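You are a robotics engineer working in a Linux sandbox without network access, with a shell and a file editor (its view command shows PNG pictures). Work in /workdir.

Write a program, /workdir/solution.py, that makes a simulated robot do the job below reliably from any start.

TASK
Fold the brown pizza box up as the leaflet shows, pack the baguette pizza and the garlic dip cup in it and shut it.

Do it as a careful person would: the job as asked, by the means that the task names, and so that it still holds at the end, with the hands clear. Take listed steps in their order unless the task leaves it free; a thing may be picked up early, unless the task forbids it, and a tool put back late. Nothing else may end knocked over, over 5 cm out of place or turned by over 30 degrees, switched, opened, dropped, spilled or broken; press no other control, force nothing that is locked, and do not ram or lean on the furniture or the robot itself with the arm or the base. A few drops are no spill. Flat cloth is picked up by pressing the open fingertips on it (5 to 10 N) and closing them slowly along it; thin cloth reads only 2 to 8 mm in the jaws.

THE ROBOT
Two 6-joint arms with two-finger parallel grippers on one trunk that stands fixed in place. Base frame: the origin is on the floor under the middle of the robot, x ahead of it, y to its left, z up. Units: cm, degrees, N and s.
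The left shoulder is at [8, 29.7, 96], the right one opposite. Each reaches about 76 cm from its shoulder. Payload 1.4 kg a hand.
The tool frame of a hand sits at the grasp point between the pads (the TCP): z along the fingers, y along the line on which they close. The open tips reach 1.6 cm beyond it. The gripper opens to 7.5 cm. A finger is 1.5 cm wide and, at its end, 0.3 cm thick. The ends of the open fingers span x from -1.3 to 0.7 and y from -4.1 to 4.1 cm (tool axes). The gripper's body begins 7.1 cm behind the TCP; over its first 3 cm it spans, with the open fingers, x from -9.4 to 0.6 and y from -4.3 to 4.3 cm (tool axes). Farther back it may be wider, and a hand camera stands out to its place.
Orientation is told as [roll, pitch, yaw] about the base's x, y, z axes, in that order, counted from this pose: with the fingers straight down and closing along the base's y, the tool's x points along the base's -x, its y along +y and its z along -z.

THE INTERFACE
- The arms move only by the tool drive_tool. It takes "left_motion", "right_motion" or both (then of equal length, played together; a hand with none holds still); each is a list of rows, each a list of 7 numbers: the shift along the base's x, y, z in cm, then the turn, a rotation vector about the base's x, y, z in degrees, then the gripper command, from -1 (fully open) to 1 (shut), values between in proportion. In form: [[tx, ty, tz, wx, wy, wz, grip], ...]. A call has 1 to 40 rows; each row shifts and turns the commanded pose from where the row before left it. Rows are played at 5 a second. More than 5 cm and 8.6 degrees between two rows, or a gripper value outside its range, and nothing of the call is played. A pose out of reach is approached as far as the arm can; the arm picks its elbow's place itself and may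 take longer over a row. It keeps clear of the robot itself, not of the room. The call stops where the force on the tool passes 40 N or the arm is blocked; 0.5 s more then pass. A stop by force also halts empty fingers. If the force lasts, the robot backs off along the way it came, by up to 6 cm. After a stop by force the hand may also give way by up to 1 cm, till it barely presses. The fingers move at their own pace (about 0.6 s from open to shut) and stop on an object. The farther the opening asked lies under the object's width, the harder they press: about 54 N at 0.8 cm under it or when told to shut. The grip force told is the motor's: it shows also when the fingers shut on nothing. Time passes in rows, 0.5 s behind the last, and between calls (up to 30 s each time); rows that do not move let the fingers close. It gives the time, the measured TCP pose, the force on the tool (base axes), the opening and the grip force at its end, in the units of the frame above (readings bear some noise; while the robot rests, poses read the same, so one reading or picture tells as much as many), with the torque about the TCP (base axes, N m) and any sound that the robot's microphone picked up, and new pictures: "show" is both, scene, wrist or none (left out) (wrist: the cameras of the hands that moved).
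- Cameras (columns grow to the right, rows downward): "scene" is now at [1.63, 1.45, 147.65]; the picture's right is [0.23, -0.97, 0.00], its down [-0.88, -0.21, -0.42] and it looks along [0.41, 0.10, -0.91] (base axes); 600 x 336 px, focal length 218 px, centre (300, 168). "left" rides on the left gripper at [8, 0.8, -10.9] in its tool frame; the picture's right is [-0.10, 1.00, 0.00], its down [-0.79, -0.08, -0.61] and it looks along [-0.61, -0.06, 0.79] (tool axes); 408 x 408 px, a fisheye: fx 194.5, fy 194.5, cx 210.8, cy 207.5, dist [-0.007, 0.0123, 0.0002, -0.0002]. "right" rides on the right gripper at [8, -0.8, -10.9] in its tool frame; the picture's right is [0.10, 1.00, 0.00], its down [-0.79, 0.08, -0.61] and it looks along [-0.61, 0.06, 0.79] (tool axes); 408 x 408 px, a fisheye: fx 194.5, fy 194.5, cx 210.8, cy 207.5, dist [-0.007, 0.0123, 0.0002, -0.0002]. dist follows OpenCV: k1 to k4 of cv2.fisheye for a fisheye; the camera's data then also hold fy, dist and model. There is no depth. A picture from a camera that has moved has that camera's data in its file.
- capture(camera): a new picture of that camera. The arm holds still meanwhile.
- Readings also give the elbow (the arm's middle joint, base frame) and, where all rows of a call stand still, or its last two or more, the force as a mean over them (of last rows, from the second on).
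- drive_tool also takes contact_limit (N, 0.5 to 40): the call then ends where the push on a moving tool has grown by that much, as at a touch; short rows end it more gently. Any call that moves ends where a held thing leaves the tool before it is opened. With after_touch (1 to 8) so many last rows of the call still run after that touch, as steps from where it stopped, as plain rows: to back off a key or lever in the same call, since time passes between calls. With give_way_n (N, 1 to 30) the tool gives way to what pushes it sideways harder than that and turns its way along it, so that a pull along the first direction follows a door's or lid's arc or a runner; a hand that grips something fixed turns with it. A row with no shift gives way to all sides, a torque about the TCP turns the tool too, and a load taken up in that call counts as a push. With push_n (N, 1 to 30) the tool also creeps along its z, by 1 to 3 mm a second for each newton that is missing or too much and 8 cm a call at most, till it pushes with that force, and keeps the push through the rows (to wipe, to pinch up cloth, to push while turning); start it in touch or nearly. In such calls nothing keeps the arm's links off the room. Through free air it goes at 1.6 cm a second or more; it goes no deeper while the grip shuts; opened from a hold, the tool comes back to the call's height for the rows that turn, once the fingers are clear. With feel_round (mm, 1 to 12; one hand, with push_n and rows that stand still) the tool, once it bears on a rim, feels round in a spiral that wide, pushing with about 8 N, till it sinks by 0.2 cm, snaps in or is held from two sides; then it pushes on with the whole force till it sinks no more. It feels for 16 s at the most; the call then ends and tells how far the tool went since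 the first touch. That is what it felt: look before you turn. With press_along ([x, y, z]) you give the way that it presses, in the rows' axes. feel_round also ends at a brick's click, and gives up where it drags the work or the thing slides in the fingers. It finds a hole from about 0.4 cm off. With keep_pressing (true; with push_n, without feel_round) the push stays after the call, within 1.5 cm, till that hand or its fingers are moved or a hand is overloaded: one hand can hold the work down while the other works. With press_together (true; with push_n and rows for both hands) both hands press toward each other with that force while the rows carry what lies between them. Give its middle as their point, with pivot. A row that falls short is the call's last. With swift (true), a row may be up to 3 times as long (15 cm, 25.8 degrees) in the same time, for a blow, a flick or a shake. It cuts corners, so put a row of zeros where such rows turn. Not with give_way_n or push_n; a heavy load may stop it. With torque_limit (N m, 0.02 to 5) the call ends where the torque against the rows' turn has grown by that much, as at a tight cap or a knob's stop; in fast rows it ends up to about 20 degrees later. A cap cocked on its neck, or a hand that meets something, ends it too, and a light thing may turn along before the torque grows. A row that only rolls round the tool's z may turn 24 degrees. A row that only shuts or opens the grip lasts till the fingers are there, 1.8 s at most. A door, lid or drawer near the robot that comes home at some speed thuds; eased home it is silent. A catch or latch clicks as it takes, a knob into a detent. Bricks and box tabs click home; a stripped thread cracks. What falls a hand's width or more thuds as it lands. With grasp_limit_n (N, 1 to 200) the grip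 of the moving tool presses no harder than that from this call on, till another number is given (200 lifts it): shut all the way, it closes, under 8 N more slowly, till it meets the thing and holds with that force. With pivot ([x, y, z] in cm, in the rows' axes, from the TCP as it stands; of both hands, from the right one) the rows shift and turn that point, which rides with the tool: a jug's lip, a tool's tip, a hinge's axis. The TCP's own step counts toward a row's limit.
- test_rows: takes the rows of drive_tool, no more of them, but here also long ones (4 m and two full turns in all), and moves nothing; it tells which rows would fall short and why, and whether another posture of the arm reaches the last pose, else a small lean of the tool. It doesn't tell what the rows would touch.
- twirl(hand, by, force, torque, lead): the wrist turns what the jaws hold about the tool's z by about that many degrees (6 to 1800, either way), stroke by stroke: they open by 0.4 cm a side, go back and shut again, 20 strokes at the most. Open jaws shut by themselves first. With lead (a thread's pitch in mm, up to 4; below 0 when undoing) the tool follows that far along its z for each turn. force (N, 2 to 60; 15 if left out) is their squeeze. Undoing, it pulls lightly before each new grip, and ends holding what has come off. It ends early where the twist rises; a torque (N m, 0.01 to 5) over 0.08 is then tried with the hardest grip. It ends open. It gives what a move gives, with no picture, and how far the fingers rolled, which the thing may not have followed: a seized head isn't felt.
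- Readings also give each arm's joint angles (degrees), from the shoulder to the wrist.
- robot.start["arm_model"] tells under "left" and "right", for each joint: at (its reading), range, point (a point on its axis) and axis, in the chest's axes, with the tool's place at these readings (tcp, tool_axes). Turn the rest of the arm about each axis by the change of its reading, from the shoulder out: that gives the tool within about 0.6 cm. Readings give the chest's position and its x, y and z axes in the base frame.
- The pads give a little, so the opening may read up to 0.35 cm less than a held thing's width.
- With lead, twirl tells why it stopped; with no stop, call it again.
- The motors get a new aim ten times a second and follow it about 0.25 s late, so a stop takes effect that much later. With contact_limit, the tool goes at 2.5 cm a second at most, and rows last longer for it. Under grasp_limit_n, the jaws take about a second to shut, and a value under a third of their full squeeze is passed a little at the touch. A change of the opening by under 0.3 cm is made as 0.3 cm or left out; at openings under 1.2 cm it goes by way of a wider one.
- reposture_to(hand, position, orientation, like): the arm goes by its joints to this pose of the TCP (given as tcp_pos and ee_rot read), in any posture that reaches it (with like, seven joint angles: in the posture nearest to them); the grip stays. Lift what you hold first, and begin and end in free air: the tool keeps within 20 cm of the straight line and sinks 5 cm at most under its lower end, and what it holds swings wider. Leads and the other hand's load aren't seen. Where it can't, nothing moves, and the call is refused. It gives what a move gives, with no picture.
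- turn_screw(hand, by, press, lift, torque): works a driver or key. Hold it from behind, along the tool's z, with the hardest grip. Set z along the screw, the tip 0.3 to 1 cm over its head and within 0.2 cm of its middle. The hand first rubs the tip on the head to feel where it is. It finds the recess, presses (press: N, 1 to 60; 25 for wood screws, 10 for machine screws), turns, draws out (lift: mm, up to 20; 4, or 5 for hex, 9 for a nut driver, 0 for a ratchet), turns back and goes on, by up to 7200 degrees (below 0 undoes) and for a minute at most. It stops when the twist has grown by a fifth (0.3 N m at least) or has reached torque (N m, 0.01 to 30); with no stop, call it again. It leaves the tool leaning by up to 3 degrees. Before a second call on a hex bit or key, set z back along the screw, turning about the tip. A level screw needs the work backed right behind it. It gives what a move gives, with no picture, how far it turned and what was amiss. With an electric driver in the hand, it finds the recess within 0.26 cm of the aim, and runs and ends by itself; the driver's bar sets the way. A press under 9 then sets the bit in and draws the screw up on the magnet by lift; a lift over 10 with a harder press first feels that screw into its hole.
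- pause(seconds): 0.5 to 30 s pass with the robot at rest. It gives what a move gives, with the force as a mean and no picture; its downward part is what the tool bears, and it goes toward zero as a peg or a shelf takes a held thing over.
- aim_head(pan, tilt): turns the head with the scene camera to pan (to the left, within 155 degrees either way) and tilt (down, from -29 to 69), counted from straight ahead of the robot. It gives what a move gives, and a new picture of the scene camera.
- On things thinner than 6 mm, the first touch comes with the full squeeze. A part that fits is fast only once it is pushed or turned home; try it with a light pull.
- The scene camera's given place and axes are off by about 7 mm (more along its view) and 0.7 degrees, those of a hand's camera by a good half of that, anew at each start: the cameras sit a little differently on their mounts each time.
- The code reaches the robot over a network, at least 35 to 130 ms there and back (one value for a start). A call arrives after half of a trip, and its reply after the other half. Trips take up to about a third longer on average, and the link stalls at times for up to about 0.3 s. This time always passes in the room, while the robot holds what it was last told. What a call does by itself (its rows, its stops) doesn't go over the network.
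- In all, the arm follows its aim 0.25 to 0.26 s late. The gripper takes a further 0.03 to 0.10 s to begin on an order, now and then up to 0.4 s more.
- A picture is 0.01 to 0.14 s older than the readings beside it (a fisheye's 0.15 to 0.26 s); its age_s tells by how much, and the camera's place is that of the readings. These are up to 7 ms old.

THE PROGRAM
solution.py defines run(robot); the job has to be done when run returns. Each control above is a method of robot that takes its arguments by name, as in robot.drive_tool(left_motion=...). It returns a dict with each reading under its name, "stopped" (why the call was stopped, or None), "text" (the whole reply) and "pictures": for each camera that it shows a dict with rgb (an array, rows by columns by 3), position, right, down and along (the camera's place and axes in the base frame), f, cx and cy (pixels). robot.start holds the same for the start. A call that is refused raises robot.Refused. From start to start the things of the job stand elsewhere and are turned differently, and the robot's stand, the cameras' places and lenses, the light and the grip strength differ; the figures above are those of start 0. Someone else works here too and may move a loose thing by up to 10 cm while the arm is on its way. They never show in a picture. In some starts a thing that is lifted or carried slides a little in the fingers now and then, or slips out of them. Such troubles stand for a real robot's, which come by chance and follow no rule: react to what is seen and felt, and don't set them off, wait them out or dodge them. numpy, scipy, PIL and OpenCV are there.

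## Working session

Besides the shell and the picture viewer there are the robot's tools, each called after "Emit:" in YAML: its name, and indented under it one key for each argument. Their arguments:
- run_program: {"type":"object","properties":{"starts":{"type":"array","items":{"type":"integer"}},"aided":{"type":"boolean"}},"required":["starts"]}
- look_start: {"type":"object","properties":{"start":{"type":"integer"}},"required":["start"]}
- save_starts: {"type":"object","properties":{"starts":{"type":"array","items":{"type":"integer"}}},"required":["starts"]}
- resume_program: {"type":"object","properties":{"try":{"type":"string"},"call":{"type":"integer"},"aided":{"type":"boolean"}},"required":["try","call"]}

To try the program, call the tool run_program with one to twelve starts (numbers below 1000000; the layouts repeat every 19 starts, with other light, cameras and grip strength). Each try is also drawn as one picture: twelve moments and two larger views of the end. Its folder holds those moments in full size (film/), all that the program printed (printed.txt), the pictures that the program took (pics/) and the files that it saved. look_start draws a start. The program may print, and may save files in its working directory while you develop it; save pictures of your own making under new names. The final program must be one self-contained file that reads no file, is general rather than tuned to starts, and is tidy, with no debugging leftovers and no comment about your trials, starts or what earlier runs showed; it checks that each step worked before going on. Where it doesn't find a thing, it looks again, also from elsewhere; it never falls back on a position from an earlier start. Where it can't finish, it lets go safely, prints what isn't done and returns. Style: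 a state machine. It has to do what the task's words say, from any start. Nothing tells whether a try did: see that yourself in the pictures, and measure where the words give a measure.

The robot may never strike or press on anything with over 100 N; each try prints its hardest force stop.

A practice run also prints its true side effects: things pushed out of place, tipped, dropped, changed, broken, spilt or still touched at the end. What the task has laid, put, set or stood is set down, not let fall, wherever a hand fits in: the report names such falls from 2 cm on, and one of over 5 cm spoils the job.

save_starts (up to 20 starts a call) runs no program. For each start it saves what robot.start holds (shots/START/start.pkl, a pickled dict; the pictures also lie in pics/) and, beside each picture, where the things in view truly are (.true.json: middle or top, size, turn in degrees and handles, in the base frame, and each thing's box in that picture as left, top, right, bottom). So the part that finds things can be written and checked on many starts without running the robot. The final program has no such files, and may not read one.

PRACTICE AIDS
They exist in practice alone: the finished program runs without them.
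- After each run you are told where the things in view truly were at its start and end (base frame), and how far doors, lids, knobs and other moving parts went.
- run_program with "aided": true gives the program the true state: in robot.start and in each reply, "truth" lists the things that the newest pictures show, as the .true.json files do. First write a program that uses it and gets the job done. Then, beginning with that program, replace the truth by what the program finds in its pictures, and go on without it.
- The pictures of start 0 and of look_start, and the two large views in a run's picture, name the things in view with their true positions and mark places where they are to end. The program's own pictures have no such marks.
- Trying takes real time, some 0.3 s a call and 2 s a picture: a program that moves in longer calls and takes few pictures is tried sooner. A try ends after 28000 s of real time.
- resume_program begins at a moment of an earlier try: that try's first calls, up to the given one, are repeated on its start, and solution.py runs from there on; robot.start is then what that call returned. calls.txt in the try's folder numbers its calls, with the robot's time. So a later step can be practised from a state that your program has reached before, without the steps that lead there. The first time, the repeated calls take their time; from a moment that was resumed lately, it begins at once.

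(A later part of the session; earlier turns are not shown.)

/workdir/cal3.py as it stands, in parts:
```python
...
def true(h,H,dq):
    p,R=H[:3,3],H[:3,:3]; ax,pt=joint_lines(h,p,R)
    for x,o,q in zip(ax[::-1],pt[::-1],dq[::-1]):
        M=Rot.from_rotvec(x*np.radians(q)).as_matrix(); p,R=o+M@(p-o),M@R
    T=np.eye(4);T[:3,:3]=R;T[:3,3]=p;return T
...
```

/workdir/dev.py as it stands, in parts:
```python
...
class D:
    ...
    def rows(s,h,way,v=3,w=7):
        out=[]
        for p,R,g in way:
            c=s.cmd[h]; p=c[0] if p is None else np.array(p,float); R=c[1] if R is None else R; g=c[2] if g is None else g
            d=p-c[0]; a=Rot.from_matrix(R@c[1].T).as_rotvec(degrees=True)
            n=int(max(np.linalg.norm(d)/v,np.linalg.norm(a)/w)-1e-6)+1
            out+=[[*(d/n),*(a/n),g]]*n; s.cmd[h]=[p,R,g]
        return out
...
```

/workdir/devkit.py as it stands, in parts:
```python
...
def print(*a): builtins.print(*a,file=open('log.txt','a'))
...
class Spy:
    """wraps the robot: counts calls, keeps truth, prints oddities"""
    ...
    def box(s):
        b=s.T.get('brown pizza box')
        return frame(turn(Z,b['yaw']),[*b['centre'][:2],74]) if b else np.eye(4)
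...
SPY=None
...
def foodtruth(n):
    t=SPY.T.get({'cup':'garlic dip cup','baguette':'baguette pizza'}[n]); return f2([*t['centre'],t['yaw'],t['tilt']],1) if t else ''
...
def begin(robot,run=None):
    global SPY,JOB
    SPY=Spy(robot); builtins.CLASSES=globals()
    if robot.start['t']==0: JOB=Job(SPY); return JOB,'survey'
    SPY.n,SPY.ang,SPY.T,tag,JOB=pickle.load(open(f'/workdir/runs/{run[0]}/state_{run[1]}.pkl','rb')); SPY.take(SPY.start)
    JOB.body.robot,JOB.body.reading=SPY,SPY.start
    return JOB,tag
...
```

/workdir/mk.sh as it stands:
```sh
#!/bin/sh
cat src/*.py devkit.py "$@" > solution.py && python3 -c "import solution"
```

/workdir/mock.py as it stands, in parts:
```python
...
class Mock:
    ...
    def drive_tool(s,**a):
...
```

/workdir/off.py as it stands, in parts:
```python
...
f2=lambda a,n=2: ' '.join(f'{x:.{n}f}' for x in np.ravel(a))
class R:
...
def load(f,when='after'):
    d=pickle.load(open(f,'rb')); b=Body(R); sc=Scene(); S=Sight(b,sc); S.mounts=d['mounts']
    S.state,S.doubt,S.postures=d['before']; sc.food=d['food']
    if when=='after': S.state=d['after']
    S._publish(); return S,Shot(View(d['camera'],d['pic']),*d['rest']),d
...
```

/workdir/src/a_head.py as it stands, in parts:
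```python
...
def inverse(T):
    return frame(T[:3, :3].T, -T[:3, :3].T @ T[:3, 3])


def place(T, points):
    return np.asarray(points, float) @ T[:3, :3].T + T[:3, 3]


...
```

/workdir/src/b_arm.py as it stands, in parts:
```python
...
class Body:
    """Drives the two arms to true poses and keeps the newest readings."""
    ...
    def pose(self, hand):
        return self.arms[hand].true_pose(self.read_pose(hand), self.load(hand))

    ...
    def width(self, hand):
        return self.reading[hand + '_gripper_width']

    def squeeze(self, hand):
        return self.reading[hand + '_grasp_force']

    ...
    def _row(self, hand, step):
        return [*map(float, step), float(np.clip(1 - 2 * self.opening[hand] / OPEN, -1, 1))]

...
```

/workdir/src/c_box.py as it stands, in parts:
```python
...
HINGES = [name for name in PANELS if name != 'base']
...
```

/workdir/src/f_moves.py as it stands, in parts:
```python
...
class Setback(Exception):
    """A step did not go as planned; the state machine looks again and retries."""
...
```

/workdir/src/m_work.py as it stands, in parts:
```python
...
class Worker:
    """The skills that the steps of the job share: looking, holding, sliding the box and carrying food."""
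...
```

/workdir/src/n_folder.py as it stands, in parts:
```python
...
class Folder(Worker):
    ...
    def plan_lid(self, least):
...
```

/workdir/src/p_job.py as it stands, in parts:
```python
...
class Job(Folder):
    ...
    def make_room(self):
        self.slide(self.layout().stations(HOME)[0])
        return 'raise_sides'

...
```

```bash
cd /workdir && grep -v " see " runs/061_start0/log.txt | cut -c1-150 | head -130
```

```text
=== make_room at #23 t=56 #23 
SLIDE 39.9 25.2 -15.1 -> 40.0 15.0 2.0
CARRY baguette 43.1 -3.1 175.5 true 43.1 -3.2 75.3 -5.0 0.0 18
  #30 held right 4.48 2.8 0.5 -0.1 -0.9 true 43.1 -3.1 75.3 -5.0 0.0
  #31 held right 4.48 2.5 0.4 0.2 -0.9 true 55.2 -7.5 76.6 30.0 0.0
  set 56.1 -7.0 30.0 true 55.3 -7.5 75.3 30.0 0.0
  slide from 39.9 25.2 -14.9 ('left', '0 4', '1.0 0.0 0.0', '0.0 0.0 -1.0')
  #39 box moved -0.6 -7.4 4.0
  slide from 39.5 17.9 -11.2 ('left', '0 4', '1.0 0.0 0.0', '0.0 0.0 -1.0')
  #47 box moved -0.1 -1.5 2.0
  slide from 39.4 16.3 -9.3 ('left', '0 4', '1.0 0.0 0.0', '0.0 0.0 -1.0')
  #55 box moved 0.0 -0.5 0.0
  slide from 39.4 15.8 -8.8 ('left', '0 4', '1.0 0.0 0.0', '0.0 0.0 -1.0')
  slide from 39.4 15.8 -8.7 ('left', '0 4', '1.0 0.0 0.0', '0.0 0.0 -1.0')
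  slid 39.4 15.7 -8.5
=== raise_sides at #74 t=144 #74 
STROKE #79 t159 from -0 end 30 0.0 0.0 1.0 1.0 inset 0.86 z -0.06 skew -0.1
  felt 0.82
  -> #82 side+=10
STROKE #88 t186 from 9 end 60 0.0 0.0 1.0 1.0 inset 2.13 z -0.13 skew -0.0
  felt 2.26
  -> #91 side+=24
STROKE #97 t212 from 23 end 110 0.0 0.0 1.0 1.0 inset 2.83 z -0.17 skew 0.0
  felt 2.66
  #100 box moved -0.7 0.1 -1.0
  #100 ! stopped in row 5 (left hand): the force on the tool passed its limit at 40 N (the readings are from after the 
  -> #100 side+=36
  #101 box moved -0.7 0.2 -1.0
STROKE #110 t247 from 39 end 110 0.0 0.0 1.0 1.0 inset 3.49 z -0.12 skew 0.0
  -> #113 side+=56
STROKE #119 t268 from 57 end 132 0.0 0.0 1.0 1.0 inset 4.64 z -0.13 skew 0.0
  -> #122 side+=68
STROKE #128 t288 from 68 end 148 0.0 0.0 1.0 1.0 inset 5.42 z -0.16 skew 0.0
  -> #131 side+=82
STROKE #137 t319 from 82 end 155 0.0 0.0 1.0 1.0 inset 5.77 z -0.17 skew 0.0
  -> #140 side+=87 fear+=-12 bear+=-12
STROKE #146 t350 from -1 end 30 0.0 0.0 1.0 1.0 inset 0.93 z -0.12 skew -0.3
  felt 1.17
  -> #149 side-=10
STROKE #155 t373 from 10 end 60 3.5 15.0 1.0 1.0 inset 2.29 z 0.06 skew -1.1
  felt 2.31
  -> #158 side-=28
STROKE #164 t398 from 27 end 110 3.5 15.0 1.0 1.0 inset 2.65 z 0.03 skew 0.0
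  felt 2.92
  -> #167 side-=57
STROKE #173 t421 from 57 end 132 0.0 0.0 1.0 0.9 inset 4.39 z -0.09 skew 0.0
  -> #176 side-=70
STROKE #182 t442 from 70 end 148 0.0 0.0 1.0 0.9 inset 5.16 z -0.11 skew 0.0
  -> #185 side-=84 fear-=-8 bear-=-8
=== fold_ears at #187 t=460 #187 
STROKE #241 t636 from 78 end 90 0.0 0.0 -1.0 1.0 inset 5.85 z -0.21 skew 0.0
  -> #244 side-=73 fear-=85 bear-=96 fear+=89 bear+=92
STROKE #250 t656 from 75 end 90 0.0 0.0 1.0 1.0 inset 5.24 z -0.12 skew 0.0
  #252 box moved 0.5 0.0 0.0
  #252 ! stopped in row 10 (left hand): the force on the tool passed its limit at 40 N (the readings are from after the
  -> #253 side-=84
=== roll_front at #256 t=669 #256 
STROKE #260 t677 from -0 end 60 0.0 15.0 -1.0 1.0 inset 2.14 z -0.04 skew 0.1
  felt 2.14
  -> #263 top=7
STROKE #269 t698 from 7 end 60 0.0 15.0 -1.0 1.0 inset 2.08 z -0.07 skew 0.2
  felt 2.15
  -> #272 top=12
  #293 ! heard: click, click
=== lock_front at #295 t=770 #295 side-=89 fear-=90 front=89 top=80 inner=99
=== crease_lid at #301 t=794 #301 top=86 inner=93
STROKE #305 t803 from 0 end 30 0.0 0.0 1.0 1.0 inset 0.99 z -0.28 skew -0.3
  felt 0.80
  -> #308 
STROKE #314 t829 from 2 end 30 0.0 0.0 -1.0 1.0 inset 1.07 z -0.19 skew -0.8
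  felt 0.88
  -> #317 wing+=6
STROKE #323 t851 from 8 end 60 0.0 0.0 -1.0 1.0 inset 2.45 z -0.24 skew -0.8
  felt 2.23
  -> #326 wing+=21
STROKE #336 t881 from 21 end 110 0.0 0.0 -1.0 1.0 inset 2.93 z -0.28 skew 0.0
  felt 2.48
  -> #339 wing+=36
STROKE #347 t906 from 30 end 110 0.0 0.0 -1.0 1.0 inset 2.98 z -0.24 skew 0.0
  -> #350 wing+=57
STROKE #356 t927 from 53 end 156 0.0 0.0 -1.0 1.0 inset 4.43 z -0.13 skew 0.0
  -> #359 wing+=91
STROKE #365 t952 from 0 end 30 0.0 0.0 1.0 1.0 inset 0.90 z -0.08 skew -0.4
  felt 0.85
  -> #368 wing-=7
STROKE #374 t973 from 3 end 30 0.0 0.0 1.0 1.0 inset 0.86 z -0.10 skew -0.1
  felt 1.08
  -> #377 
STROKE #383 t994 from 4 end 30 0.0 0.0 1.0 1.0 inset 0.98 z -0.10 skew -0.4
  felt 1.62
  -> #386 
STROKE #392 t1018 from 5 end 60 0.0 -15.0 -1.0 1.0 inset 2.31 z -0.01 skew 0.2
  felt 2.94
  -> #395 
STROKE #401 t1043 from 6 end 60 0.0 -15.0 -1.0 1.0 inset 2.31 z 0.01 skew 0.1
  felt 2.63
  -> #404 wing-=27
STROKE #410 t1070 from 23 end 110 0.0 -15.0 -1.0 1.0 inset 2.64 z -0.07 skew 0.0
  felt 2.63
  -> #413 wing-=59
STROKE #419 t1096 from 57 end 156 0.0 -15.0 -1.0 1.0 inset 4.28 z -0.09 skew 0.0
  -> #422 wing-=92
STROKE #428 t1121 from -0 end 30 0.0 0.0 1.0 1.0 inset 0.82 z -0.26 skew -0.2
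  felt 0.88
  -> #431 flap=8
STROKE #439 t1144 from 5 end 60 0.0 0.0 1.0 1.0 inset 2.20 z -0.33 skew -0.3
  felt 2.70
  -> #442 flap=24
STROKE #450 t1164 from 19 end 110 0.0 0.0 1.0 1.0 inset 2.46 z -0.27 skew 0.0
  felt 2.28
  -> #453 flap=59
STROKE #459 t1184 from 56 end 122 0.0 0.0 1.0 1.0 inset 4.11 z -0.23 skew 0.0
  -> #462 flap=66
=== raise_back at #464 t=1195 #464 
SLIDE 37.7 16.5 -7.9 -> 38.0 13.0 -6.0
  slide from 37.7 16.5 -7.9 ('left', '0 4', '1.0 0.0 0.0', '0.0 0.0 -1.0')
  #469 box moved 0.2 -2.5 1.0
  slid 38.0 13.7 -7.1
  #485 box moved -0.9 -10.1 0.0
  #492 ! the right forearm leant on something, up to 5 N
  #493 ! the right forearm leant on something, up to 5 N
  #494 ! the right forearm leant on something, up to 5 N
=== pack at #497 t=1288 #497 back=38 flap=42 wing+=73
CARRY baguette 55.3 -7.6 31.5 true 55.3 -7.5 75.3 30.0 0.0 4
  #504 held right 4.51 2.5 0.4 0.3 -0.9 true 55.3 -7.4 75.3 30.0 1.0
  #505 held right 4.51 2.8 0.5 -0.1 -0.9 true 36.2 6.6 80.4 -6.0 1.0
  set 37.6 6.4 174.0 true 36.3 6.6 75.6 -7.0 0.0
CARRY cup 60.8 14.0 0.0 true 61.0 14.1 75.4 53.0 0.0 5
  #519 held left 5.08 7.0 0.3 -0.4 -0.9 true 60.9 13.9 75.5 53.0 0.0
  #520 box moved -0.6 0.0 3.0
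```

View /workdir/runs/061_start4/film.png

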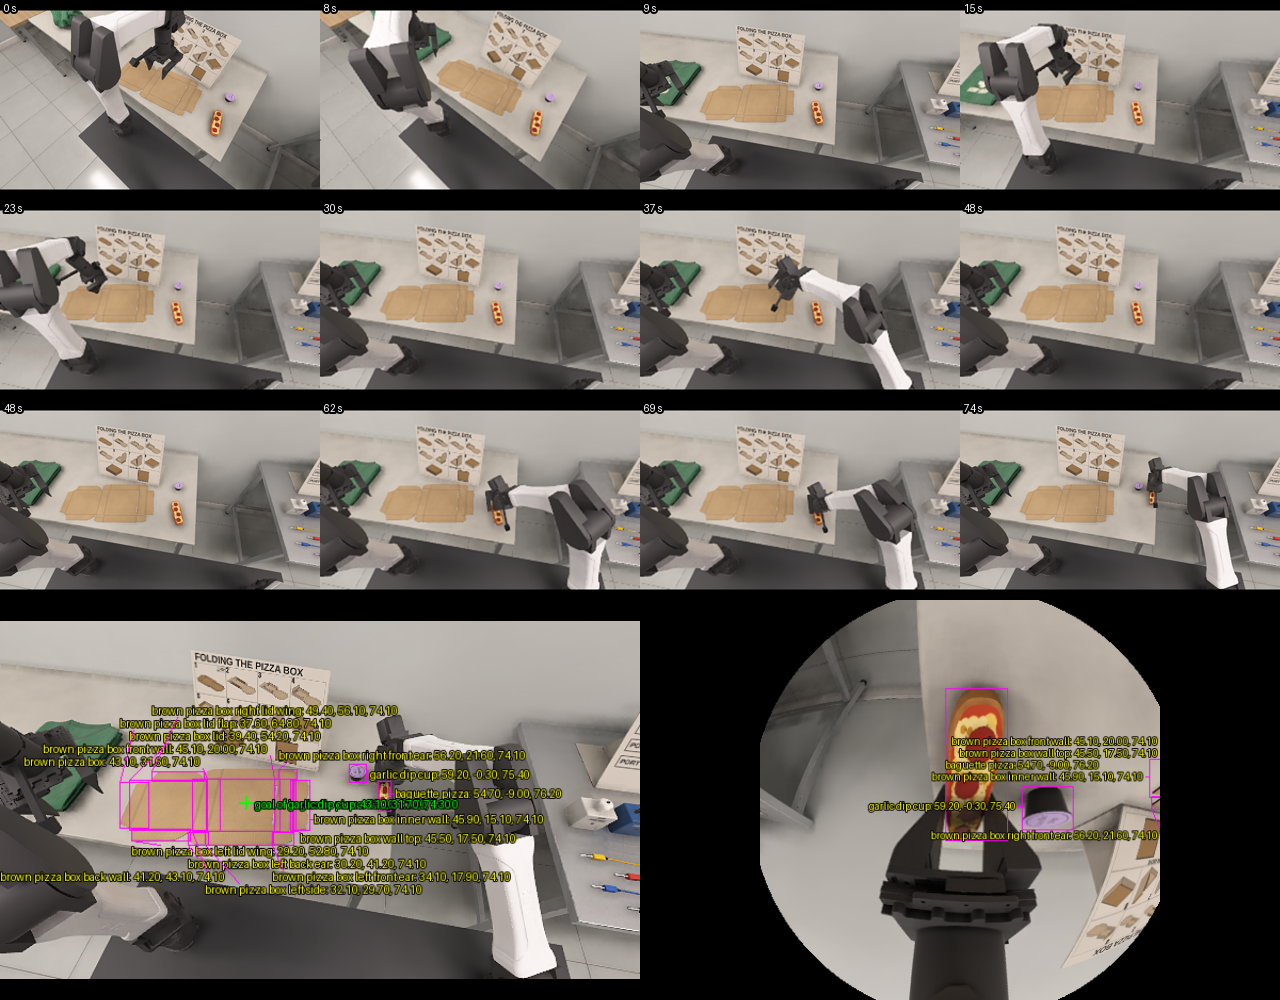

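```bash
cd /workdir && ls runs/061_start4/film; cat runs/061_start4/printed.txt | tail -20; cat sheet.py; cat crop.py; cat off.py
```

```text
00_0s.png
01_8s.png
02_9s.png
03_15s.png
04_23s.png
05_30s.png
06_37s.png
07_48s.png
08_48s.png
09_62s.png
10_69s.png
11_74s.png
import sys,glob,cv2,numpy as np,os
# sheet.py run cols scale pattern...   (run: number or 'last')
run=sorted(glob.glob('runs/*'))[-1] if sys.argv[1]=='last' else glob.glob(f'runs/{int(sys.argv[1]):03d}_*')[0]
cols=int(sys.argv[2]); s=float(sys.argv[3]); fs=[]
for p in sys.argv[4:]:
    if ':' in p:
        cam,a,b,*st=p.split(':'); g=[f for f in sorted(glob.glob(f'{run}/pics/*{cam}.png')) if int(a)<=int(os.path.basename(f).split('_')[0])<=int(b)]
        fs+=g[::int(st[0]) if st else 1]
    else: fs+=sorted(glob.glob(f'{run}/{p}'))
ims=[]
for f in fs:
    im=cv2.imread(f)
    if im.shape[:2]==(408,408): im=cv2.rotate(im,cv2.ROTATE_180)[70:]
    g=np.percentile(im,95); im=np.clip(im*(215/max(g,1)),0,255).astype(np.uint8)
    im=cv2.resize(im,None,fx=s,fy=s,interpolation=cv2.INTER_CUBIC); cv2.putText(im,os.path.basename(f)[:-4],(4,16),0,.55,(0,255,255),2); ims.append(im)
H=max(i.shape[0] for i in ims);W=max(i.shape[1] for i in ims)
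ims=[np.pad(i,((0,H-i.shape[0]),(0,W-i.shape[1]),(0,0))) for i in ims]
while len(ims)%cols: ims.append(ims[0]*0)
cv2.imwrite('view/a.png',np.vstack([np.hstack(ims[i:i+cols]) for i in range(0,len(ims),cols)])); print(run,len(fs))
import sys,glob,cv2,numpy as np,os
# crop.py cam first last cols scale [x0 y0 x1 y1]  (last run; picture turned 180)
run=sorted(glob.glob('runs/*'))[-1]; cam=sys.argv[1]; a,b,cols=map(int,sys.argv[2:5]); s=float(sys.argv[5]); c=list(map(int,sys.argv[6:10])) or [100,160,310,290]
ims=[]
for f in sorted(glob.glob(f'{run}/pics/*{cam}.png'))[a:b]:
    im=cv2.imread(f)
    if cam!='scene': im=cv2.rotate(im,cv2.ROTATE_180)
    im=im[c[1]:c[3],c[0]:c[2]]; im=np.clip(im*(225/np.percentile(im,98)),0,255).astype(np.uint8)
    im=cv2.resize(im,None,fx=s,fy=s,interpolation=cv2.INTER_CUBIC); cv2.putText(im,os.path.basename(f)[:3],(4,16),0,.55,(0,255,255),2); ims.append(im)
while len(ims)%cols: ims.append(ims[0]*0)
cv2.imwrite('view/a.png',np.vstack([np.hstack(ims[i:i+cols]) for i in range(0,len(ims),cols)]))
import glob,sys,time,json,pickle
exec(''.join(open(f).read() for f in sorted(glob.glob('src/*.py'))))
f2=lambda a,n=2: ' '.join(f'{x:.{n}f}' for x in np.ravel(a))
class R:
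    start=pickle.load(open('shots/0/start.pkl','rb'))
def load(f,when='after'):
    d=pickle.load(open(f,'rb')); b=Body(R); sc=Scene(); S=Sight(b,sc); S.mounts=d['mounts']
    S.state,S.doubt,S.postures=d['before']; sc.food=d['food']
    if when=='after': S.state=d['after']
    S._publish(); return S,Shot(View(d['camera'],d['pic']),*d['rest']),d
def grid(ims,cols,name='view/a.png'):
    H=max(i.shape[0] for i in ims);W=max(i.shape[1] for i in ims)
    ims=[np.pad(np.uint8(i),((0,H-i.shape[0]+2),(0,W-i.shape[1]+2),(0,0))) for i in ims]
    while len(ims)%cols: ims.append(ims[0]*0)
    cv2.imwrite(name,np.vstack([np.hstack(ims[i:i+cols]) for i in range(0,len(ims),cols)])[...,::-1])
def overlay(S,sh,d,state=None,scale=2.2,half=110,at=None):
    state=S.state if state is None else state
    panel,_,outer,px,nm=S._edges(sh,state); im=d['pic']['rgb']; im=np.clip(im*(215/np.percentile(im,90)),0,255).astype(np.uint8)
    c=np.int32(sh.view.project(S.camera(sh,state),place(S._box(state),at))) if at is not None else np.array([210,125])
    c=np.clip(c,half,np.array(im.shape[1::-1])-half); o=c-half
    im=cv2.resize(im[o[1]:o[1]+2*half,o[0]:o[0]+2*half],None,fx=scale,fy=scale,interpolation=cv2.INTER_CUBIC)
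    for p,k in zip(px,outer): cv2.circle(im,tuple(np.int32((p-o+.5)*scale)),1,(0,0,255) if k else (255,0,0),-1)
    return np.ascontiguousarray(im[::-1,::-1]) if sh.view.camera!='scene' else im
def with_truth(S,d):
    x=S.state.copy()
    for n,a in d['ang'].items(): x[4+HINGES.index(n)]=a
    return x
```

```bash
cd /workdir && sed -n '472,500p' runs/061_start0/calls.txt | tr '\n' ';'; ls runs/061_start0/film; ls runs/061_start0/shot_04[7-9]*; cat > t.py <<'E'
exec(open('off.py').read())
import builtins; builtins.CLASSES=globals()
n,ang,T,tag,job=pickle.load(open('runs/061_start0/state_464.pkl','rb'))
S,sh,d=load('runs/061_start0/shot_0472.pkl')
job.scene.box=S.scene.box; job.body.reading=R.start
(h,m,_),(h2,p,_)=job.plan_lid(0.)
print(type(m),m.top,m.roll,m.flip,m.rest,m.flap); print(h2,f2(place(inverse(job.scene.box),p.point)),f2(p.R.T.ravel()))
print(f2(job.scene.box[:3,3]),job.scene.front_edge,job.scene.right_edge)
print(job.scene.clutter[job.scene.clutter[:,2]<76].round(0)[:,:2].tolist())
E
python3 t.py
```

```text
472 1209.7 s capture;473 1216.6 s drive_tool;474 1224.0 s drive_tool;475 1225.2 s drive_tool;476 1229.0 s drive_tool;477 1234.0 s drive_tool;478 1234.1 s capture;479 1235.9 s drive_tool;480 1239.9 s drive_tool;481 1245.7 s drive_tool;482 1248.8 s drive_tool;483 1250.8 s drive_tool;484 1253.2 s drive_tool;485 1255.5 s drive_tool;486 1255.6 s capture;487 1259.0 s drive_tool;488 1260.1 s drive_tool;489 1263.5 s drive_tool;490 1268.5 s drive_tool;491 1268.6 s capture;492 1277.6 s drive_tool;493 1279.4 s drive_tool;494 1282.8 s drive_tool;495 1284.9 s drive_tool;496 1288.2 s drive_tool;497 1288.3 s capture;498 1293.0 s drive_tool;499 1293.1 s capture;500 1298.5 s drive_tool;00_0s.png
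01_45s.png
02_100s.png
03_132s.png
04_197s.png
05_309s.png
06_484s.png
07_636s.png
08_792s.png
09_930s.png
10_1150s.png
11_1364s.png
runs/061_start0/shot_0471.pkl
runs/061_start0/shot_0472.pkl
runs/061_start0/shot_0478.pkl
runs/061_start0/shot_0486.pkl
runs/061_start0/shot_0491.pkl
runs/061_start0/shot_0497.pkl
runs/061_start0/shot_0499.pkl
<class '__main__.LidLift'> 80 -15 1 24.75 64.38172562098691
right 0.00 -2.00 0.30 -1.00 0.01 -0.04 -0.01 0.94 0.34 0.04 0.34 -0.94
37.99 13.70 74.16 24.5 -17.5
[[32.0, 73.0], [35.0, 73.0], [38.0, 73.0], [41.0, 73.0], [44.0, 73.0], [47.0, 74.0], [50.0, 74.0], [53.0, 74.0], [56.0, 74.0], [59.0, 74.0], [62.0, 74.0], [65.0, 74.0], [67.0, 74.0], [67.0, 77.0], [66.0, 80.0], [63.0, 80.0], [60.0, 80.0], [57.0, 80.0], [54.0, 80.0], [51.0, 80.0], [48.0, 79.0], [45.0, 79.0], [42.0, 79.0], [39.0, 79.0], [36.0, 79.0], [34.0, 79.0], [32.0, 79.0], [32.0, 76.0], [73.0, 0.0], [76.0, 1.0], [79.0, 1.0], [77.0, 41.0], [74.0, 41.0], [71.0, 41.0], [70.0, 41.0], [70.0, 38.0], [70.0, 35.0], [70.0, 32.0], [71.0, 29.0], [71.0, 26.0], [71.0, 23.0], [71.0, 20.0], [71.0, 17.0], [72.0, 14.0], [72.0, 11.0], [72.0, 8.0], [72.0, 5.0], [72.0, 2.0]]
```

```bash
cd /workdir && cat > r.py <<'E'
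VERBOSE=False
def run(robot):
    job,st=begin(robot,('061_start4',21)); body=job.body
    def play(rows,wait=0,**o):
        if SPY.n<28: return Body.play(body,rows,wait,**o)
        for h,rs in rows.items():
            for r in rs+[body._row(h,np.zeros(6))]*wait:
                Body.play(body,{h:[r]},0,**o); print(SPY.n,f2(r,2),'|',body.width(h),body.squeeze(h),f2(body.pose(h)[:3,3],1),foodtruth('baguette'))
        return True
    body.play=play
    try: job.make_room()
    except Setback as e: print(e)
def stop(*a): raise Setback('end')
Worker.plan_slide=stop
E
./mk.sh r.py
```

```text
(no output)
```

Emit:
resume_program:
  try: "061_start4"
  call: 21
  aided: true

```text
start 4: the program ran to its end; ended at 97 s after 43 calls; force stops 0; side effects: none; picture: runs/062_start4/film.png
truly, at the start (base frame, cm): brown pizza box middle [43.1, 31.6, 74.1], turned 9.0 degrees; baguette pizza middle [40.6, -1.4, 75.3], turned 18.0 degrees; brown pizza box inside top [43.1, 31.7, 74.3], turned 9.0 degrees; garlic dip cup middle [59.2, -0.3, 75.4], turned -167.0 degrees; brown pizza box left side middle [32.1, 29.7, 74.1], turned to 0.0 degrees (shut 90.0, open 0.0); brown pizza box left back ear middle [30.2, 41.2, 74.1], turned to 0.0 degrees (shut 90.0, open 0.0); brown pizza box left front ear middle [34.1, 17.9, 74.1], turned to -0.0 degrees (shut 90.0, open 0.0); brown pizza box back wall middle [41.2, 43.1, 74.1], turned to -0.0 degrees (shut 90.0, open 0.0); brown pizza box front wall middle [45.1, 20.0, 74.1], turned to -0.0 degrees (shut 90.0, open 0.0); brown pizza box wall top middle [45.5, 17.5, 74.1], turned to 0.0 degrees (shut 90.0, open 0.0); brown pizza box left lid wing middle [29.2, 52.8, 74.1], turned to 0.0 degrees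 (shut 90.0, open 0.0); brown pizza box inner wall middle [45.9, 15.1, 74.1], turned to 0.0 degrees (shut 90.0, open 0.0); brown pizza box right side middle [54.2, 33.4, 74.1], turned to 0.0 degrees (shut 90.0, open 0.0); brown pizza box lid middle [39.4, 54.2, 74.1], turned to 0.0 degrees (shut 90.0, open 0.0); brown pizza box right back ear middle [52.3, 44.9, 74.1], turned to 0.0 degrees (shut 90.0, open 0.0); brown pizza box right front ear middle [56.2, 21.6, 74.1], turned to -0.0 degrees (shut 90.0, open 0.0)
truly, at the end (base frame, cm): brown pizza box middle [43.1, 31.6, 74.1], turned 9.0 degrees; baguette pizza middle [54.7, -9.0, 75.3], turned 1.0 degrees; brown pizza box inside top [43.1, 31.7, 74.3], turned 9.0 degrees; garlic dip cup middle [59.2, -0.3, 75.4], turned -167.0 degrees; brown pizza box inner wall middle [45.9, 15.1, 74.1], turned to 0.0 degrees (shut 90.0, open 0.0); brown pizza box wall top middle [45.5, 17.5, 74.1], turned to 0.0 degrees (shut 90.0, open 0.0); brown pizza box left lid wing middle [29.2, 52.8, 74.1], turned to 0.0 degrees (shut 90.0, open 0.0); brown pizza box right front ear middle [56.2, 21.6, 74.1], turned to -0.0 degrees (shut 90.0, open 0.0); brown pizza box left back ear middle [30.2, 41.2, 74.1], turned to 0.0 degrees (shut 90.0, open 0.0); brown pizza box front wall middle [45.1, 20.0, 74.1], turned to -0.0 degrees (shut 90.0, open 0.0); brown pizza box lid middle [39.4, 54.2, 74.1], turned to 0.0 degrees (shut 90.0, open 0.0); brown pizza box back wall middle [41.2, 43.1, 74.1], turned to -0.0 degrees (shut 90.0, open 0.0); brown pizza box left front ear middle [34.1, 17.9, 74.1], turned to -0.0 degrees (shut 90.0, open 0.0); brown pizza box lid flap middle [37.6, 64.8, 74.1], turned to 0.0 degrees (shut 90.0, open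 0.0); brown pizza box left side middle [32.1, 29.7, 74.1], turned to 0.0 degrees (shut 90.0, open 0.0); brown pizza box right lid wing middle [49.4, 56.1, 74.1], turned to 0.0 degrees (shut 90.0, open 0.0)
truly, parts that move: brown pizza box left side turns from 90 (shut) to 0 (open) degrees: 0 at the start, 0 to 0 on the way, 0 at the end; brown pizza box left back ear turns from 90 (shut) to 0 (open) degrees: 0 at the start, 0 to 0 on the way, 0 at the end; brown pizza box left front ear turns from 90 (shut) to 0 (open) degrees: -0 at the start, -0 to -0 on the way, -0 at the end; brown pizza box back wall turns from 90 (shut) to 0 (open) degrees: -0 at the start, -0 to -0 on the way, -0 at the end; brown pizza box front wall turns from 90 (shut) to 0 (open) degrees: -0 at the start, -0 to -0 on the way, -0 at the end; brown pizza box wall top turns from 90 (shut) to 0 (open) degrees: 0 at the start, 0 to 0 on the way, 0 at the end; brown pizza box left lid wing turns from 90 (shut) to 0 (open) degrees: 0 at the start, 0 to 0 on the way, 0 at the end; brown pizza box inner wall turns from 90 (shut) to 0 (open) degrees: 0 at the start, 0 to 0 on the way, 0 at the end
```

```bash
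cd /workdir && ./L 45
```

```text
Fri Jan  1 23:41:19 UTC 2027
== runs/062_start4
SLIDE 43.2 31.3 9.9 -> 40.0 15.0 2.0
CARRY baguette 41.0 -1.3 18.0 true 40.6 -1.4 75.3 18.0 0.0 9
  #28 held right 4.28 4.8 0.5 0.2 -0.9 true 40.4 -1.2 75.3 19.0 0.0
29 0.03 0.01 0.99 0.01 -0.01 -0.00 1.00 | 4.28 5.2 37.7 -4.8 73.4 40.0 -1.6 75.3 19.0 0.0
30 0.03 0.01 0.99 0.01 -0.01 -0.00 1.00 | 4.28 4.8 37.7 -4.8 74.4 40.0 -1.7 76.4 19.0 0.0
31 0.82 -0.44 -0.01 -0.01 0.00 -1.00 1.00 | 4.28 4.6 38.5 -5.1 74.7 40.8 -2.1 76.7 18.0 0.0
32 0.82 -0.44 -0.01 -0.01 0.00 -1.00 1.00 | 4.28 5.2 39.6 -5.4 74.9 41.7 -2.6 76.9 16.0 0.0
33 0.82 -0.44 -0.01 -0.01 0.00 -1.00 1.00 | 4.28 4.8 40.5 -5.4 75.1 42.5 -2.8 76.8 16.0 0.0
34 0.82 -0.44 -0.01 -0.01 0.00 -1.00 1.00 | 4.28 4.9 41.5 -5.7 75.1 43.3 -3.3 76.8 15.0 0.0
35 0.82 -0.44 -0.01 -0.01 0.00 -1.00 1.00 | 4.28 4.9 42.4 -5.8 75.3 44.0 -3.6 76.8 14.0 0.0
36 0.82 -0.44 -0.01 -0.01 0.00 -1.00 1.00 | 4.28 5.0 43.5 -6.1 75.5 44.9 -4.1 76.9 13.0 0.0
37 0.84 -0.44 0.99 -0.00 -0.01 -1.00 1.00 | 4.28 4.9 44.5 -6.2 76.4 45.7 -4.6 77.6 12.0 0.0
38 0.84 -0.44 0.99 -0.00 -0.01 -1.00 1.00 | 4.28 5.3 45.3 -6.6 77.1 46.3 -5.0 78.1 11.0 1.0
39 0.82 -0.44 -0.01 -0.01 0.00 -1.00 1.00 | 4.28 5.2 46.7 -6.7 78.0 47.5 -5.3 78.9 10.0 0.0
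40 0.82 -0.44 -0.01 -0.01 0.00 -1.00 1.00 | 4.28 5.0 47.5 -7.0 78.0 48.1 -5.7 78.8 9.0 0.0
41 0.82 -0.44 -0.01 -0.01 -0.00 -1.00 1.00 | 4.28 5.5 48.5 -7.0 78.2 48.9 -5.9 78.7 8.0 0.0
42 0.82 -0.44 -0.01 -0.01 -0.00 -1.00 1.00 | 4.28 4.9 49.6 -7.2 78.5 49.7 -6.2 78.7 7.0 0.0
43 0.82 -0.44 -0.01 -0.01 -0.00 -1.00 1.00 | 4.28 4.6 50.6 -7.5 78.7 50.5 -6.8 78.7 6.0 0.0
44 0.82 -0.44 -0.01 -0.01 -0.00 -1.00 1.00 | 4.28 4.8 51.8 -7.9 78.8 51.4 -7.2 78.6 5.0 0.0
45 0.79 -0.44 -1.02 -0.02 0.01 -1.00 1.00 | 4.28 5.3 52.4 -8.3 77.9 51.8 -7.8 77.5 4.0 0.0
46 0.79 -0.44 -1.02 -0.02 0.01 -1.00 1.00 | 4.28 4.5 53.7 -8.6 77.3 52.8 -8.2 76.6 3.0 0.0
47 0.82 -0.44 -0.01 -0.01 -0.00 -1.00 1.00 | 4.28 5.0 54.9 -8.9 77.6 53.7 -8.6 76.7 2.0 0.0
48 0.82 -0.44 -0.01 -0.01 -0.00 -1.00 1.00 | 4.28 4.9 56.0 -9.2 78.0 54.6 -9.0 76.7 1.0 0.0
49 0.00 0.00 0.00 0.00 0.00 0.00 1.00 | 4.28 4.8 56.1 -9.1 78.1 54.6 -9.0 76.7 1.0 0.0
50 0.00 0.00 0.00 0.00 0.00 0.00 1.00 | 4.28 5.2 56.1 -9.1 78.1 54.6 -9.0 76.7 1.0 0.0
  #50 held right 4.28 5.2 0.5 -0.0 -0.9 true 54.6 -9.0 76.7 1.0 0.0
51 -0.01 0.00 -0.55 -0.00 0.00 0.00 1.00 | 4.28 4.9 56.2 -9.1 77.7 54.6 -9.0 76.3 1.0 0.0
52 -0.01 0.00 -0.55 -0.00 0.00 0.00 1.00 | 4.28 4.8 56.1 -9.0 77.0 54.6 -9.0 75.5 1.0 0.0
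53 -0.01 0.00 -0.55 -0.00 0.00 0.00 1.00 | 4.28 4.5 56.2 -8.9 76.7 54.7 -9.0 75.3 1.0 0.0
54 0.00 0.00 0.00 0.00 0.00 0.00 1.00 | 4.28 4.7 56.3 -9.0 76.7 54.7 -9.0 75.3 1.0 0.0
55 0.00 0.00 0.00 0.00 0.00 0.00 1.00 | 4.28 4.5 56.3 -9.0 76.7 54.7 -9.0 75.3 1.0 0.0
56 0.00 0.00 0.00 0.00 0.00 0.00 -0.65 | 6.17 0.1 56.0 -9.2 76.4 54.7 -9.0 75.3 1.0 0.0
57 0.00 0.00 0.00 0.00 0.00 0.00 -0.65 | 6.17 0.1 56.0 -9.2 76.4 54.7 -9.0 75.3 1.0 0.0
58 0.00 0.00 0.00 0.00 0.00 0.00 -0.65 | 6.17 0.0 56.0 -9.2 76.4 54.7 -9.0 75.3 1.0 0.0
59 0.00 0.00 0.00 0.00 0.00 0.00 -0.65 | 6.17 0.1 56.0 -9.2 76.4 54.7 -9.0 75.3 1.0 0.0
60 0.04 -0.00 1.96 0.01 -0.02 -0.00 -0.65 | 6.17 0.0 55.9 -9.2 77.6 54.7 -9.0 75.3 1.0 0.0
61 0.04 -0.00 1.96 0.01 -0.02 -0.00 -0.65 | 6.17 0.2 56.3 -9.2 79.9 54.7 -9.0 75.3 1.0 0.0
62 0.04 -0.00 1.96 0.01 -0.02 -0.00 -0.65 | 6.17 0.0 56.4 -9.1 82.1 54.7 -9.0 75.3 1.0 0.0
63 0.00 0.00 0.00 0.00 0.00 0.00 -0.65 | 6.17 0.0 56.4 -9.1 82.1 54.7 -9.0 75.3 1.0 0.0
  set 56.0 -9.0 0.0 true 54.7 -9.0 75.3 1.0 0.0
end
```

```bash
cd /workdir && cat > r.py <<'E'
VERBOSE=False
def run(robot):
    global SPY
    SPY=Spy(robot,28)
    rows=[[0,0,1,0,0,0,1]]*2+[[.82,-.44,z,0,0,-1,1] for z in [0]*6+[1]*2+[0]*6+[-1]*2+[0]*2]
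    for k in range(0,20,2):
        r=SPY.drive_tool(right_motion=rows[k:k+2]); print(r['t'],r['right_gripper_width'],r['right_grasp_force'],r['right_tcp_pos'],foodtruth('baguette'))
E
./mk.sh r.py
```

```text
(no output)
```

Emit:
resume_program:
  try: "061_start4"
  call: 28
  aided: true

```text
start 4: the program ran to its end; ended at 81 s after 10 calls; force stops 0; side effects: baguette pizza broken; baguette pizza is still touched; picture: runs/063_start4/film.png
truly, at the start (base frame, cm): brown pizza box middle [43.1, 31.6, 74.1], turned 9.0 degrees; baguette pizza middle [40.6, -1.4, 75.3], turned 18.0 degrees; brown pizza box inside top [43.1, 31.7, 74.3], turned 9.0 degrees; garlic dip cup middle [59.2, -0.3, 75.4], turned -167.0 degrees; brown pizza box left side middle [32.1, 29.7, 74.1], turned to 0.0 degrees (shut 90.0, open 0.0); brown pizza box left back ear middle [30.2, 41.2, 74.1], turned to 0.0 degrees (shut 90.0, open 0.0); brown pizza box left front ear middle [34.1, 17.9, 74.1], turned to -0.0 degrees (shut 90.0, open 0.0); brown pizza box back wall middle [41.2, 43.1, 74.1], turned to -0.0 degrees (shut 90.0, open 0.0); brown pizza box front wall middle [45.1, 20.0, 74.1], turned to -0.0 degrees (shut 90.0, open 0.0); brown pizza box wall top middle [45.5, 17.5, 74.1], turned to 0.0 degrees (shut 90.0, open 0.0); brown pizza box left lid wing middle [29.2, 52.8, 74.1], turned to 0.0 degrees (shut 90.0, open 0.0); brown pizza box inner wall middle [45.9, 15.1, 74.1], turned to 0.0 degrees (shut 90.0, open 0.0); brown pizza box right side middle [54.2, 33.4, 74.1], turned to 0.0 degrees (shut 90.0, open 0.0); brown pizza box lid middle [39.4, 54.2, 74.1], turned to 0.0 degrees (shut 90.0, open 0.0); brown pizza box right back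 ear middle [52.3, 44.9, 74.1], turned to 0.0 degrees (shut 90.0, open 0.0); brown pizza box right front ear middle [56.2, 21.6, 74.1], turned to -0.0 degrees (shut 90.0, open 0.0)
truly, at the end (base frame, cm): brown pizza box middle [43.1, 31.6, 74.1], turned 9.0 degrees; baguette pizza middle [54.7, -8.8, 76.3], turned 1.0 degrees; brown pizza box inside top [43.1, 31.7, 74.3], turned 9.0 degrees; garlic dip cup middle [59.2, -0.3, 75.4], turned -167.0 degrees; brown pizza box inner wall middle [45.9, 15.1, 74.1], turned to 0.0 degrees (shut 90.0, open 0.0); brown pizza box wall top middle [45.5, 17.5, 74.1], turned to 0.0 degrees (shut 90.0, open 0.0); brown pizza box left lid wing middle [29.2, 52.8, 74.1], turned to 0.0 degrees (shut 90.0, open 0.0); brown pizza box right front ear middle [56.2, 21.6, 74.1], turned to -0.0 degrees (shut 90.0, open 0.0); brown pizza box front wall middle [45.1, 20.0, 74.1], turned to -0.0 degrees (shut 90.0, open 0.0); brown pizza box left back ear middle [30.2, 41.2, 74.1], turned to 0.0 degrees (shut 90.0, open 0.0); brown pizza box lid middle [39.4, 54.2, 74.1], turned to 0.0 degrees (shut 90.0, open 0.0); brown pizza box left front ear middle [34.1, 17.9, 74.1], turned to -0.0 degrees (shut 90.0, open 0.0); brown pizza box back wall middle [41.2, 43.1, 74.1], turned to -0.0 degrees (shut 90.0, open 0.0); brown pizza box lid flap middle [37.6, 64.8, 74.1], turned to 0.0 degrees (shut 90.0, open 0.0); brown pizza box left side middle [32.1, 29.7, 74.1], turned to 0.0 degrees (shut 90.0, open 0.0); brown pizza box right lid wing middle [49.4, 56.1, 74.1], turned to 0.0 degrees (shut 90.0, open 0.0)
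truly, parts that move: brown pizza box left side turns from 90 (shut) to 0 (open) degrees: 0 at the start, 0 to 0 on the way, 0 at the end; brown pizza box left back ear turns from 90 (shut) to 0 (open) degrees: 0 at the start, 0 to 0 on the way, 0 at the end; brown pizza box left front ear turns from 90 (shut) to 0 (open) degrees: -0 at the start, -0 to -0 on the way, -0 at the end; brown pizza box back wall turns from 90 (shut) to 0 (open) degrees: -0 at the start, -0 to -0 on the way, -0 at the end; brown pizza box front wall turns from 90 (shut) to 0 (open) degrees: -0 at the start, -0 to -0 on the way, -0 at the end; brown pizza box wall top turns from 90 (shut) to 0 (open) degrees: 0 at the start, 0 to 0 on the way, 0 at the end; brown pizza box left lid wing turns from 90 (shut) to 0 (open) degrees: 0 at the start, 0 to 0 on the way, 0 at the end; brown pizza box inner wall turns from 90 (shut) to 0 (open) degrees: 0 at the start, 0 to 0 on the way, 0 at the end
```

```bash
cd /workdir && ./L 45
```

```text
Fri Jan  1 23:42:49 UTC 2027
== runs/063_start4
70.7 3.92 17.7 [40.89, -1.23, 77.07] 40.0 -1.7 76.4 19.0 2.0
72.2 3.6 19.7 [42.62, -1.92, 77.37] 41.7 -2.5 76.4 17.0 10.0
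74.1 3.11 3.4 [44.42, -2.89, 77.37] 43.4 -3.2 76.2 14.0 14.0
75.1 3.19 6.7 [46.01, -3.81, 77.41] 45.0 -4.1 76.2 12.0 14.0
76.1 3.19 7.2 [47.5, -4.67, 79.1] 46.5 -4.9 77.9 11.0 13.0
77.1 3.19 7.1 [49.35, -5.49, 79.52] 48.3 -5.7 78.4 9.0 14.0
78.1 3.19 6.6 [50.83, -6.26, 79.37] 49.8 -6.4 78.2 6.0 14.0
79.0 3.19 7.3 [52.61, -7.13, 79.4] 51.6 -7.3 78.2 5.0 14.0
80.0 3.19 7.2 [54.16, -7.93, 77.4] 53.1 -8.1 76.2 3.0 14.0
81.0 3.19 6.7 [55.76, -8.74, 77.45] 54.7 -8.8 76.3 1.0 14.0
```

```bash
cd /workdir && cat > t.py <<'E'
import pickle,glob,json,numpy as np
exec(open('off.py').read())
for run,a,b in (('061_start14',138,200),('061_start0',185,256)):
    print(run)
    for f in sorted(glob.glob(f'runs/{run}/shot_*.pkl')):
        n=int(f[-8:-4])
        if a<=n<=b:
            d=pickle.load(open(f,'rb')); print(n,d['camera'][0],' '.join(f"{k}={d['after'][4+HINGES.index(k)]:.0f}/{d['ang'][k]:.0f}" for k in ('side+','side-','fear+','fear-','bear+','bear-')))
sizes=set()
for f in glob.glob('shots/*/pics/*scene.true.json'):
    t=json.load(open(f)); t=t['things'] if isinstance(t,dict) else t
    for x in t:
        if x['name'] in('baguette pizza','garlic dip cup'): sizes.add((x['name'],tuple(x['size'])))
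print(sizes)
E
python3 t.py; cat mock.py; cat mock2.py
```

```text
061_start14
140 l side+=83/84 side-=83/82 fear+=-7/-6 fear-=-1/-1 bear+=-3/-6 bear-=-1/-1
145 r side+=82/84 side-=83/82 fear+=-6/-6 fear-=-1/-1 bear+=-3/-6 bear-=-1/-1
151 r side+=78/75 side-=83/82 fear+=94/94 fear-=-1/-1 bear+=-3/-6 bear-=-1/-1
156 r side+=78/75 side-=83/82 fear+=94/94 fear-=-1/-1 bear+=-3/-6 bear-=-0/-1
163 l side+=77/75 side-=79/78 fear+=94/94 fear-=87/87 bear+=-4/-6 bear-=-0/-1
169 l side+=76/75 side-=79/78 fear+=94/94 fear-=86/87 bear+=-5/-6 bear-=-0/-1
176 l side+=73/73 side-=79/78 fear+=93/94 fear-=86/87 bear+=94/94 bear-=-0/-1
183 l side+=73/73 side-=78/78 fear+=93/94 fear-=86/87 bear+=94/94 bear-=-1/-1
190 r side+=74/73 side-=75/74 fear+=93/94 fear-=87/87 bear+=93/94 bear-=93/96
193 l side+=72/73 side-=74/74 fear+=93/94 fear-=88/87 bear+=93/94 bear-=93/96
200 l side+=84/84 side-=74/74 fear+=93/94 fear-=87/87 bear+=93/94 bear-=93/96
061_start0
187 l side+=86/87 side-=84/84 fear+=-12/-12 fear-=-7/-8 bear+=-4/-12 bear-=-5/-8
192 r side+=86/87 side-=84/84 fear+=-12/-12 fear-=-8/-8 bear+=-4/-12 bear-=-5/-8
199 l side+=81/79 side-=84/84 fear+=87/89 fear-=-8/-8 bear+=-5/-12 bear-=-5/-8
204 r side+=81/79 side-=84/84 fear+=88/89 fear-=-7/-8 bear+=-6/-12 bear-=-5/-8
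211 l side+=81/79 side-=81/81 fear+=88/89 fear-=86/85 bear+=-7/-12 bear-=-5/-8
217 l side+=80/79 side-=80/81 fear+=88/89 fear-=86/85 bear+=-8/-12 bear-=-5/-8
223 l side+=76/76 side-=80/81 fear+=88/89 fear-=86/85 bear+=92/92 bear-=-5/-8
229 l side+=78/76 side-=80/81 fear+=88/89 fear-=86/85 bear+=92/92 bear-=-5/-8
236 r side+=78/76 side-=76/73 fear+=88/89 fear-=86/85 bear+=91/92 bear-=92/96
239 l side+=77/76 side-=76/73 fear+=88/89 fear-=86/85 bear+=91/92 bear-=92/96
246 l side+=88/87 side-=75/73 fear+=89/89 fear-=86/85 bear+=91/92 bear-=93/96
248 l side+=87/87 side-=74/73 fear+=89/89 fear-=86/85 bear+=91/92 bear-=93/96
256 l side+=87/87 side-=87/84 fear+=89/89 fear-=86/85 bear+=91/91 bear-=93/96
{('baguette pizza', (15.0, 5.2, 2.6)), ('garlic dip cup', (5.4, 5.4, 2.9))}
# offline smoke test: ideal arm, no pictures.  mock.py until layouts...
import sys
exec(open('off.py').read())
NAMES={'baguette':'baguette pizza','cup':'garlic dip cup'}
xyy=lambda T: f2([T[0,3],T[1,3],atan(T[1,0],T[0,0])],0)
class Mock:
    class Refused(Exception): pass
    def __init__(s,k):
        s.start=pickle.load(open(f'shots/{k}/start.pkl','rb')); s.r=dict(s.start,stopped=None,text='heard: click, click'); s.t=0; s.n=0; s.P={}
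    def aim_head(s,**a): return dict(s.r)
    def pause(s,seconds): s.t+=seconds; return dict(s.r)
    def capture(s,camera): return s.start
    def drive_tool(s,**a):
        s.n+=1
        for h in HANDS:
            rows=a.get(h+'_motion')
            if rows is None: continue
            assert 1<=len(rows)<=40
            T=s.P.get(h,frame(Rotation.from_euler('xyz',s.r[h+'_ee_rot'],degrees=True).as_matrix()@FINGERS_DOWN,s.r[h+'_tcp_pos']))
            for r in rows:
                assert np.linalg.norm(r[:3])<5 and np.linalg.norm(r[3:6])<8.6 and abs(r[6])<=1
                T=frame(Rotation.from_rotvec(r[3:6],degrees=True).as_matrix()@T[:3,:3],T[:3,3]+r[:3])
            s.P[h]=T; s.r[h+'_tcp_pos']=list(T[:3,3]); s.r[h+'_ee_rot']=list(Rotation.from_matrix(T[:3,:3]@FINGERS_DOWN).as_euler('xyz',degrees=True))
            s.r[h+'_gripper_width']=(1-rows[-1][6])*OPEN/2; n=len(rows)
        s.t+=n/5+.7
        return dict(s.r)
real_find=find_food
def trial(k,until):
    global find_food
    m=Mock(k); job=Job(m); S,sc=job.sight,job.scene; find_food=real_find
    f=glob.glob(f'runs/*_start{k}/shot_0004.pkl')
    if f: S0,sh,d=load(f[-1]); S.state=S0.state.copy(); S._publish()
    else: sh=S.shoot('scene'); S.find(sh)
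    T={t['name']:t for f in glob.glob(f'shots/{k}/pics/*.true.json') for t in json.load(open(f))['things']}
    for n,N in NAMES.items():
        if N in T: sc.food[n]=frame(turn(Z,T[N]['yaw']*(n!='cup')),[*T[N]['centre'][:2],sc.table])
    map_bench(S,sh); out=[f'{k}: edge {sc.front_edge} {sc.right_edge}']
    def observe(shot,**a): m.t+=.3; S.doubt=np.diag(np.minimum(np.diag(S.doubt),1)); return True
    S.observe=observe; S.shoot=lambda c: c; find_food=lambda s,shot,n,foot,near=None,**k: sc.food.get(n)
    job.check_held=lambda h,n: None
    def slide(st,f=job.slide): out.append('slide>'+xyy(st)); f(st)
    def carry(n,p,f=job.carry): out.append(n[:3]+' '+xyy(sc.food[n])+f' ({len(p)})'); f(n,p); out[-1]+='>'+xyy(sc.food[n])
    job.slide,job.carry=slide,carry
    Stroke.anchor=lambda *a: None
    if 'patch_mock' in globals(): patch_mock(job,m,out)
    st='make_room'; t=time.time()
    try:
        for h in HANDS: job.mover.park(h)
        for _ in range(25):
            if st in (until,'done'): break
            st=getattr(job,st)()
    except Setback as e: out.append(f'SETBACK in {st}: {e}')
    if os.environ.get('DRAW'): draw(job,k)
    print(' | '.join(out),f'[{m.n} calls {m.t:.0f}s cpu {time.time()-t:.0f}s]',flush=True)
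import os
ims=[]
def draw(job,k):
    sc=job.scene; im=np.full((280,440,3),255,np.uint8); q=lambda x,y:(int((70-y)*4),int((85-x)*4))
    cv2.line(im,q(sc.front_edge,80),q(sc.front_edge,sc.right_edge),(255,0,0)); cv2.line(im,q(85,sc.right_edge),q(sc.front_edge,sc.right_edge),(255,0,0))
    for b in np.vstack([sc.clutter[sc.clutter[:,2]<sc.table+2],sc.food_balls()]): cv2.circle(im,q(*b[:2]),int(4*b[3]),(0,0,255))
    for p in place(sc.box,sc.box_points()): cv2.circle(im,q(*p[:2]),1,(200,120,0))
    cv2.putText(im,str(k),(4,16),0,.6,(0,0,0),2); ims.append(im); grid(list(ims),3)
if os.path.exists('mock2.py'): exec(open('mock2.py').read())
for k in sys.argv[2:]: trial(int(k),sys.argv[1])
def patch_mock(job,m,out):
    def expect(spread,f=job.sight.expect,**a):
        if len(a)==1 and list(a)[0][1:4]=='ear': a={k:80 for k in a}; f(1,**{'side'+list(a)[0][-1]:80})
        f(spread,**a)
    job.sight.expect=expect
    Stroke.gain=lambda s: (6 if s.end<100 and s.bend>70 else max(.6*(s.end-11)-s.bend,0))/.8
    Roll.turned=lambda s,t: setattr(s,'o',getattr(s,'o',38)+22) or s.o
```

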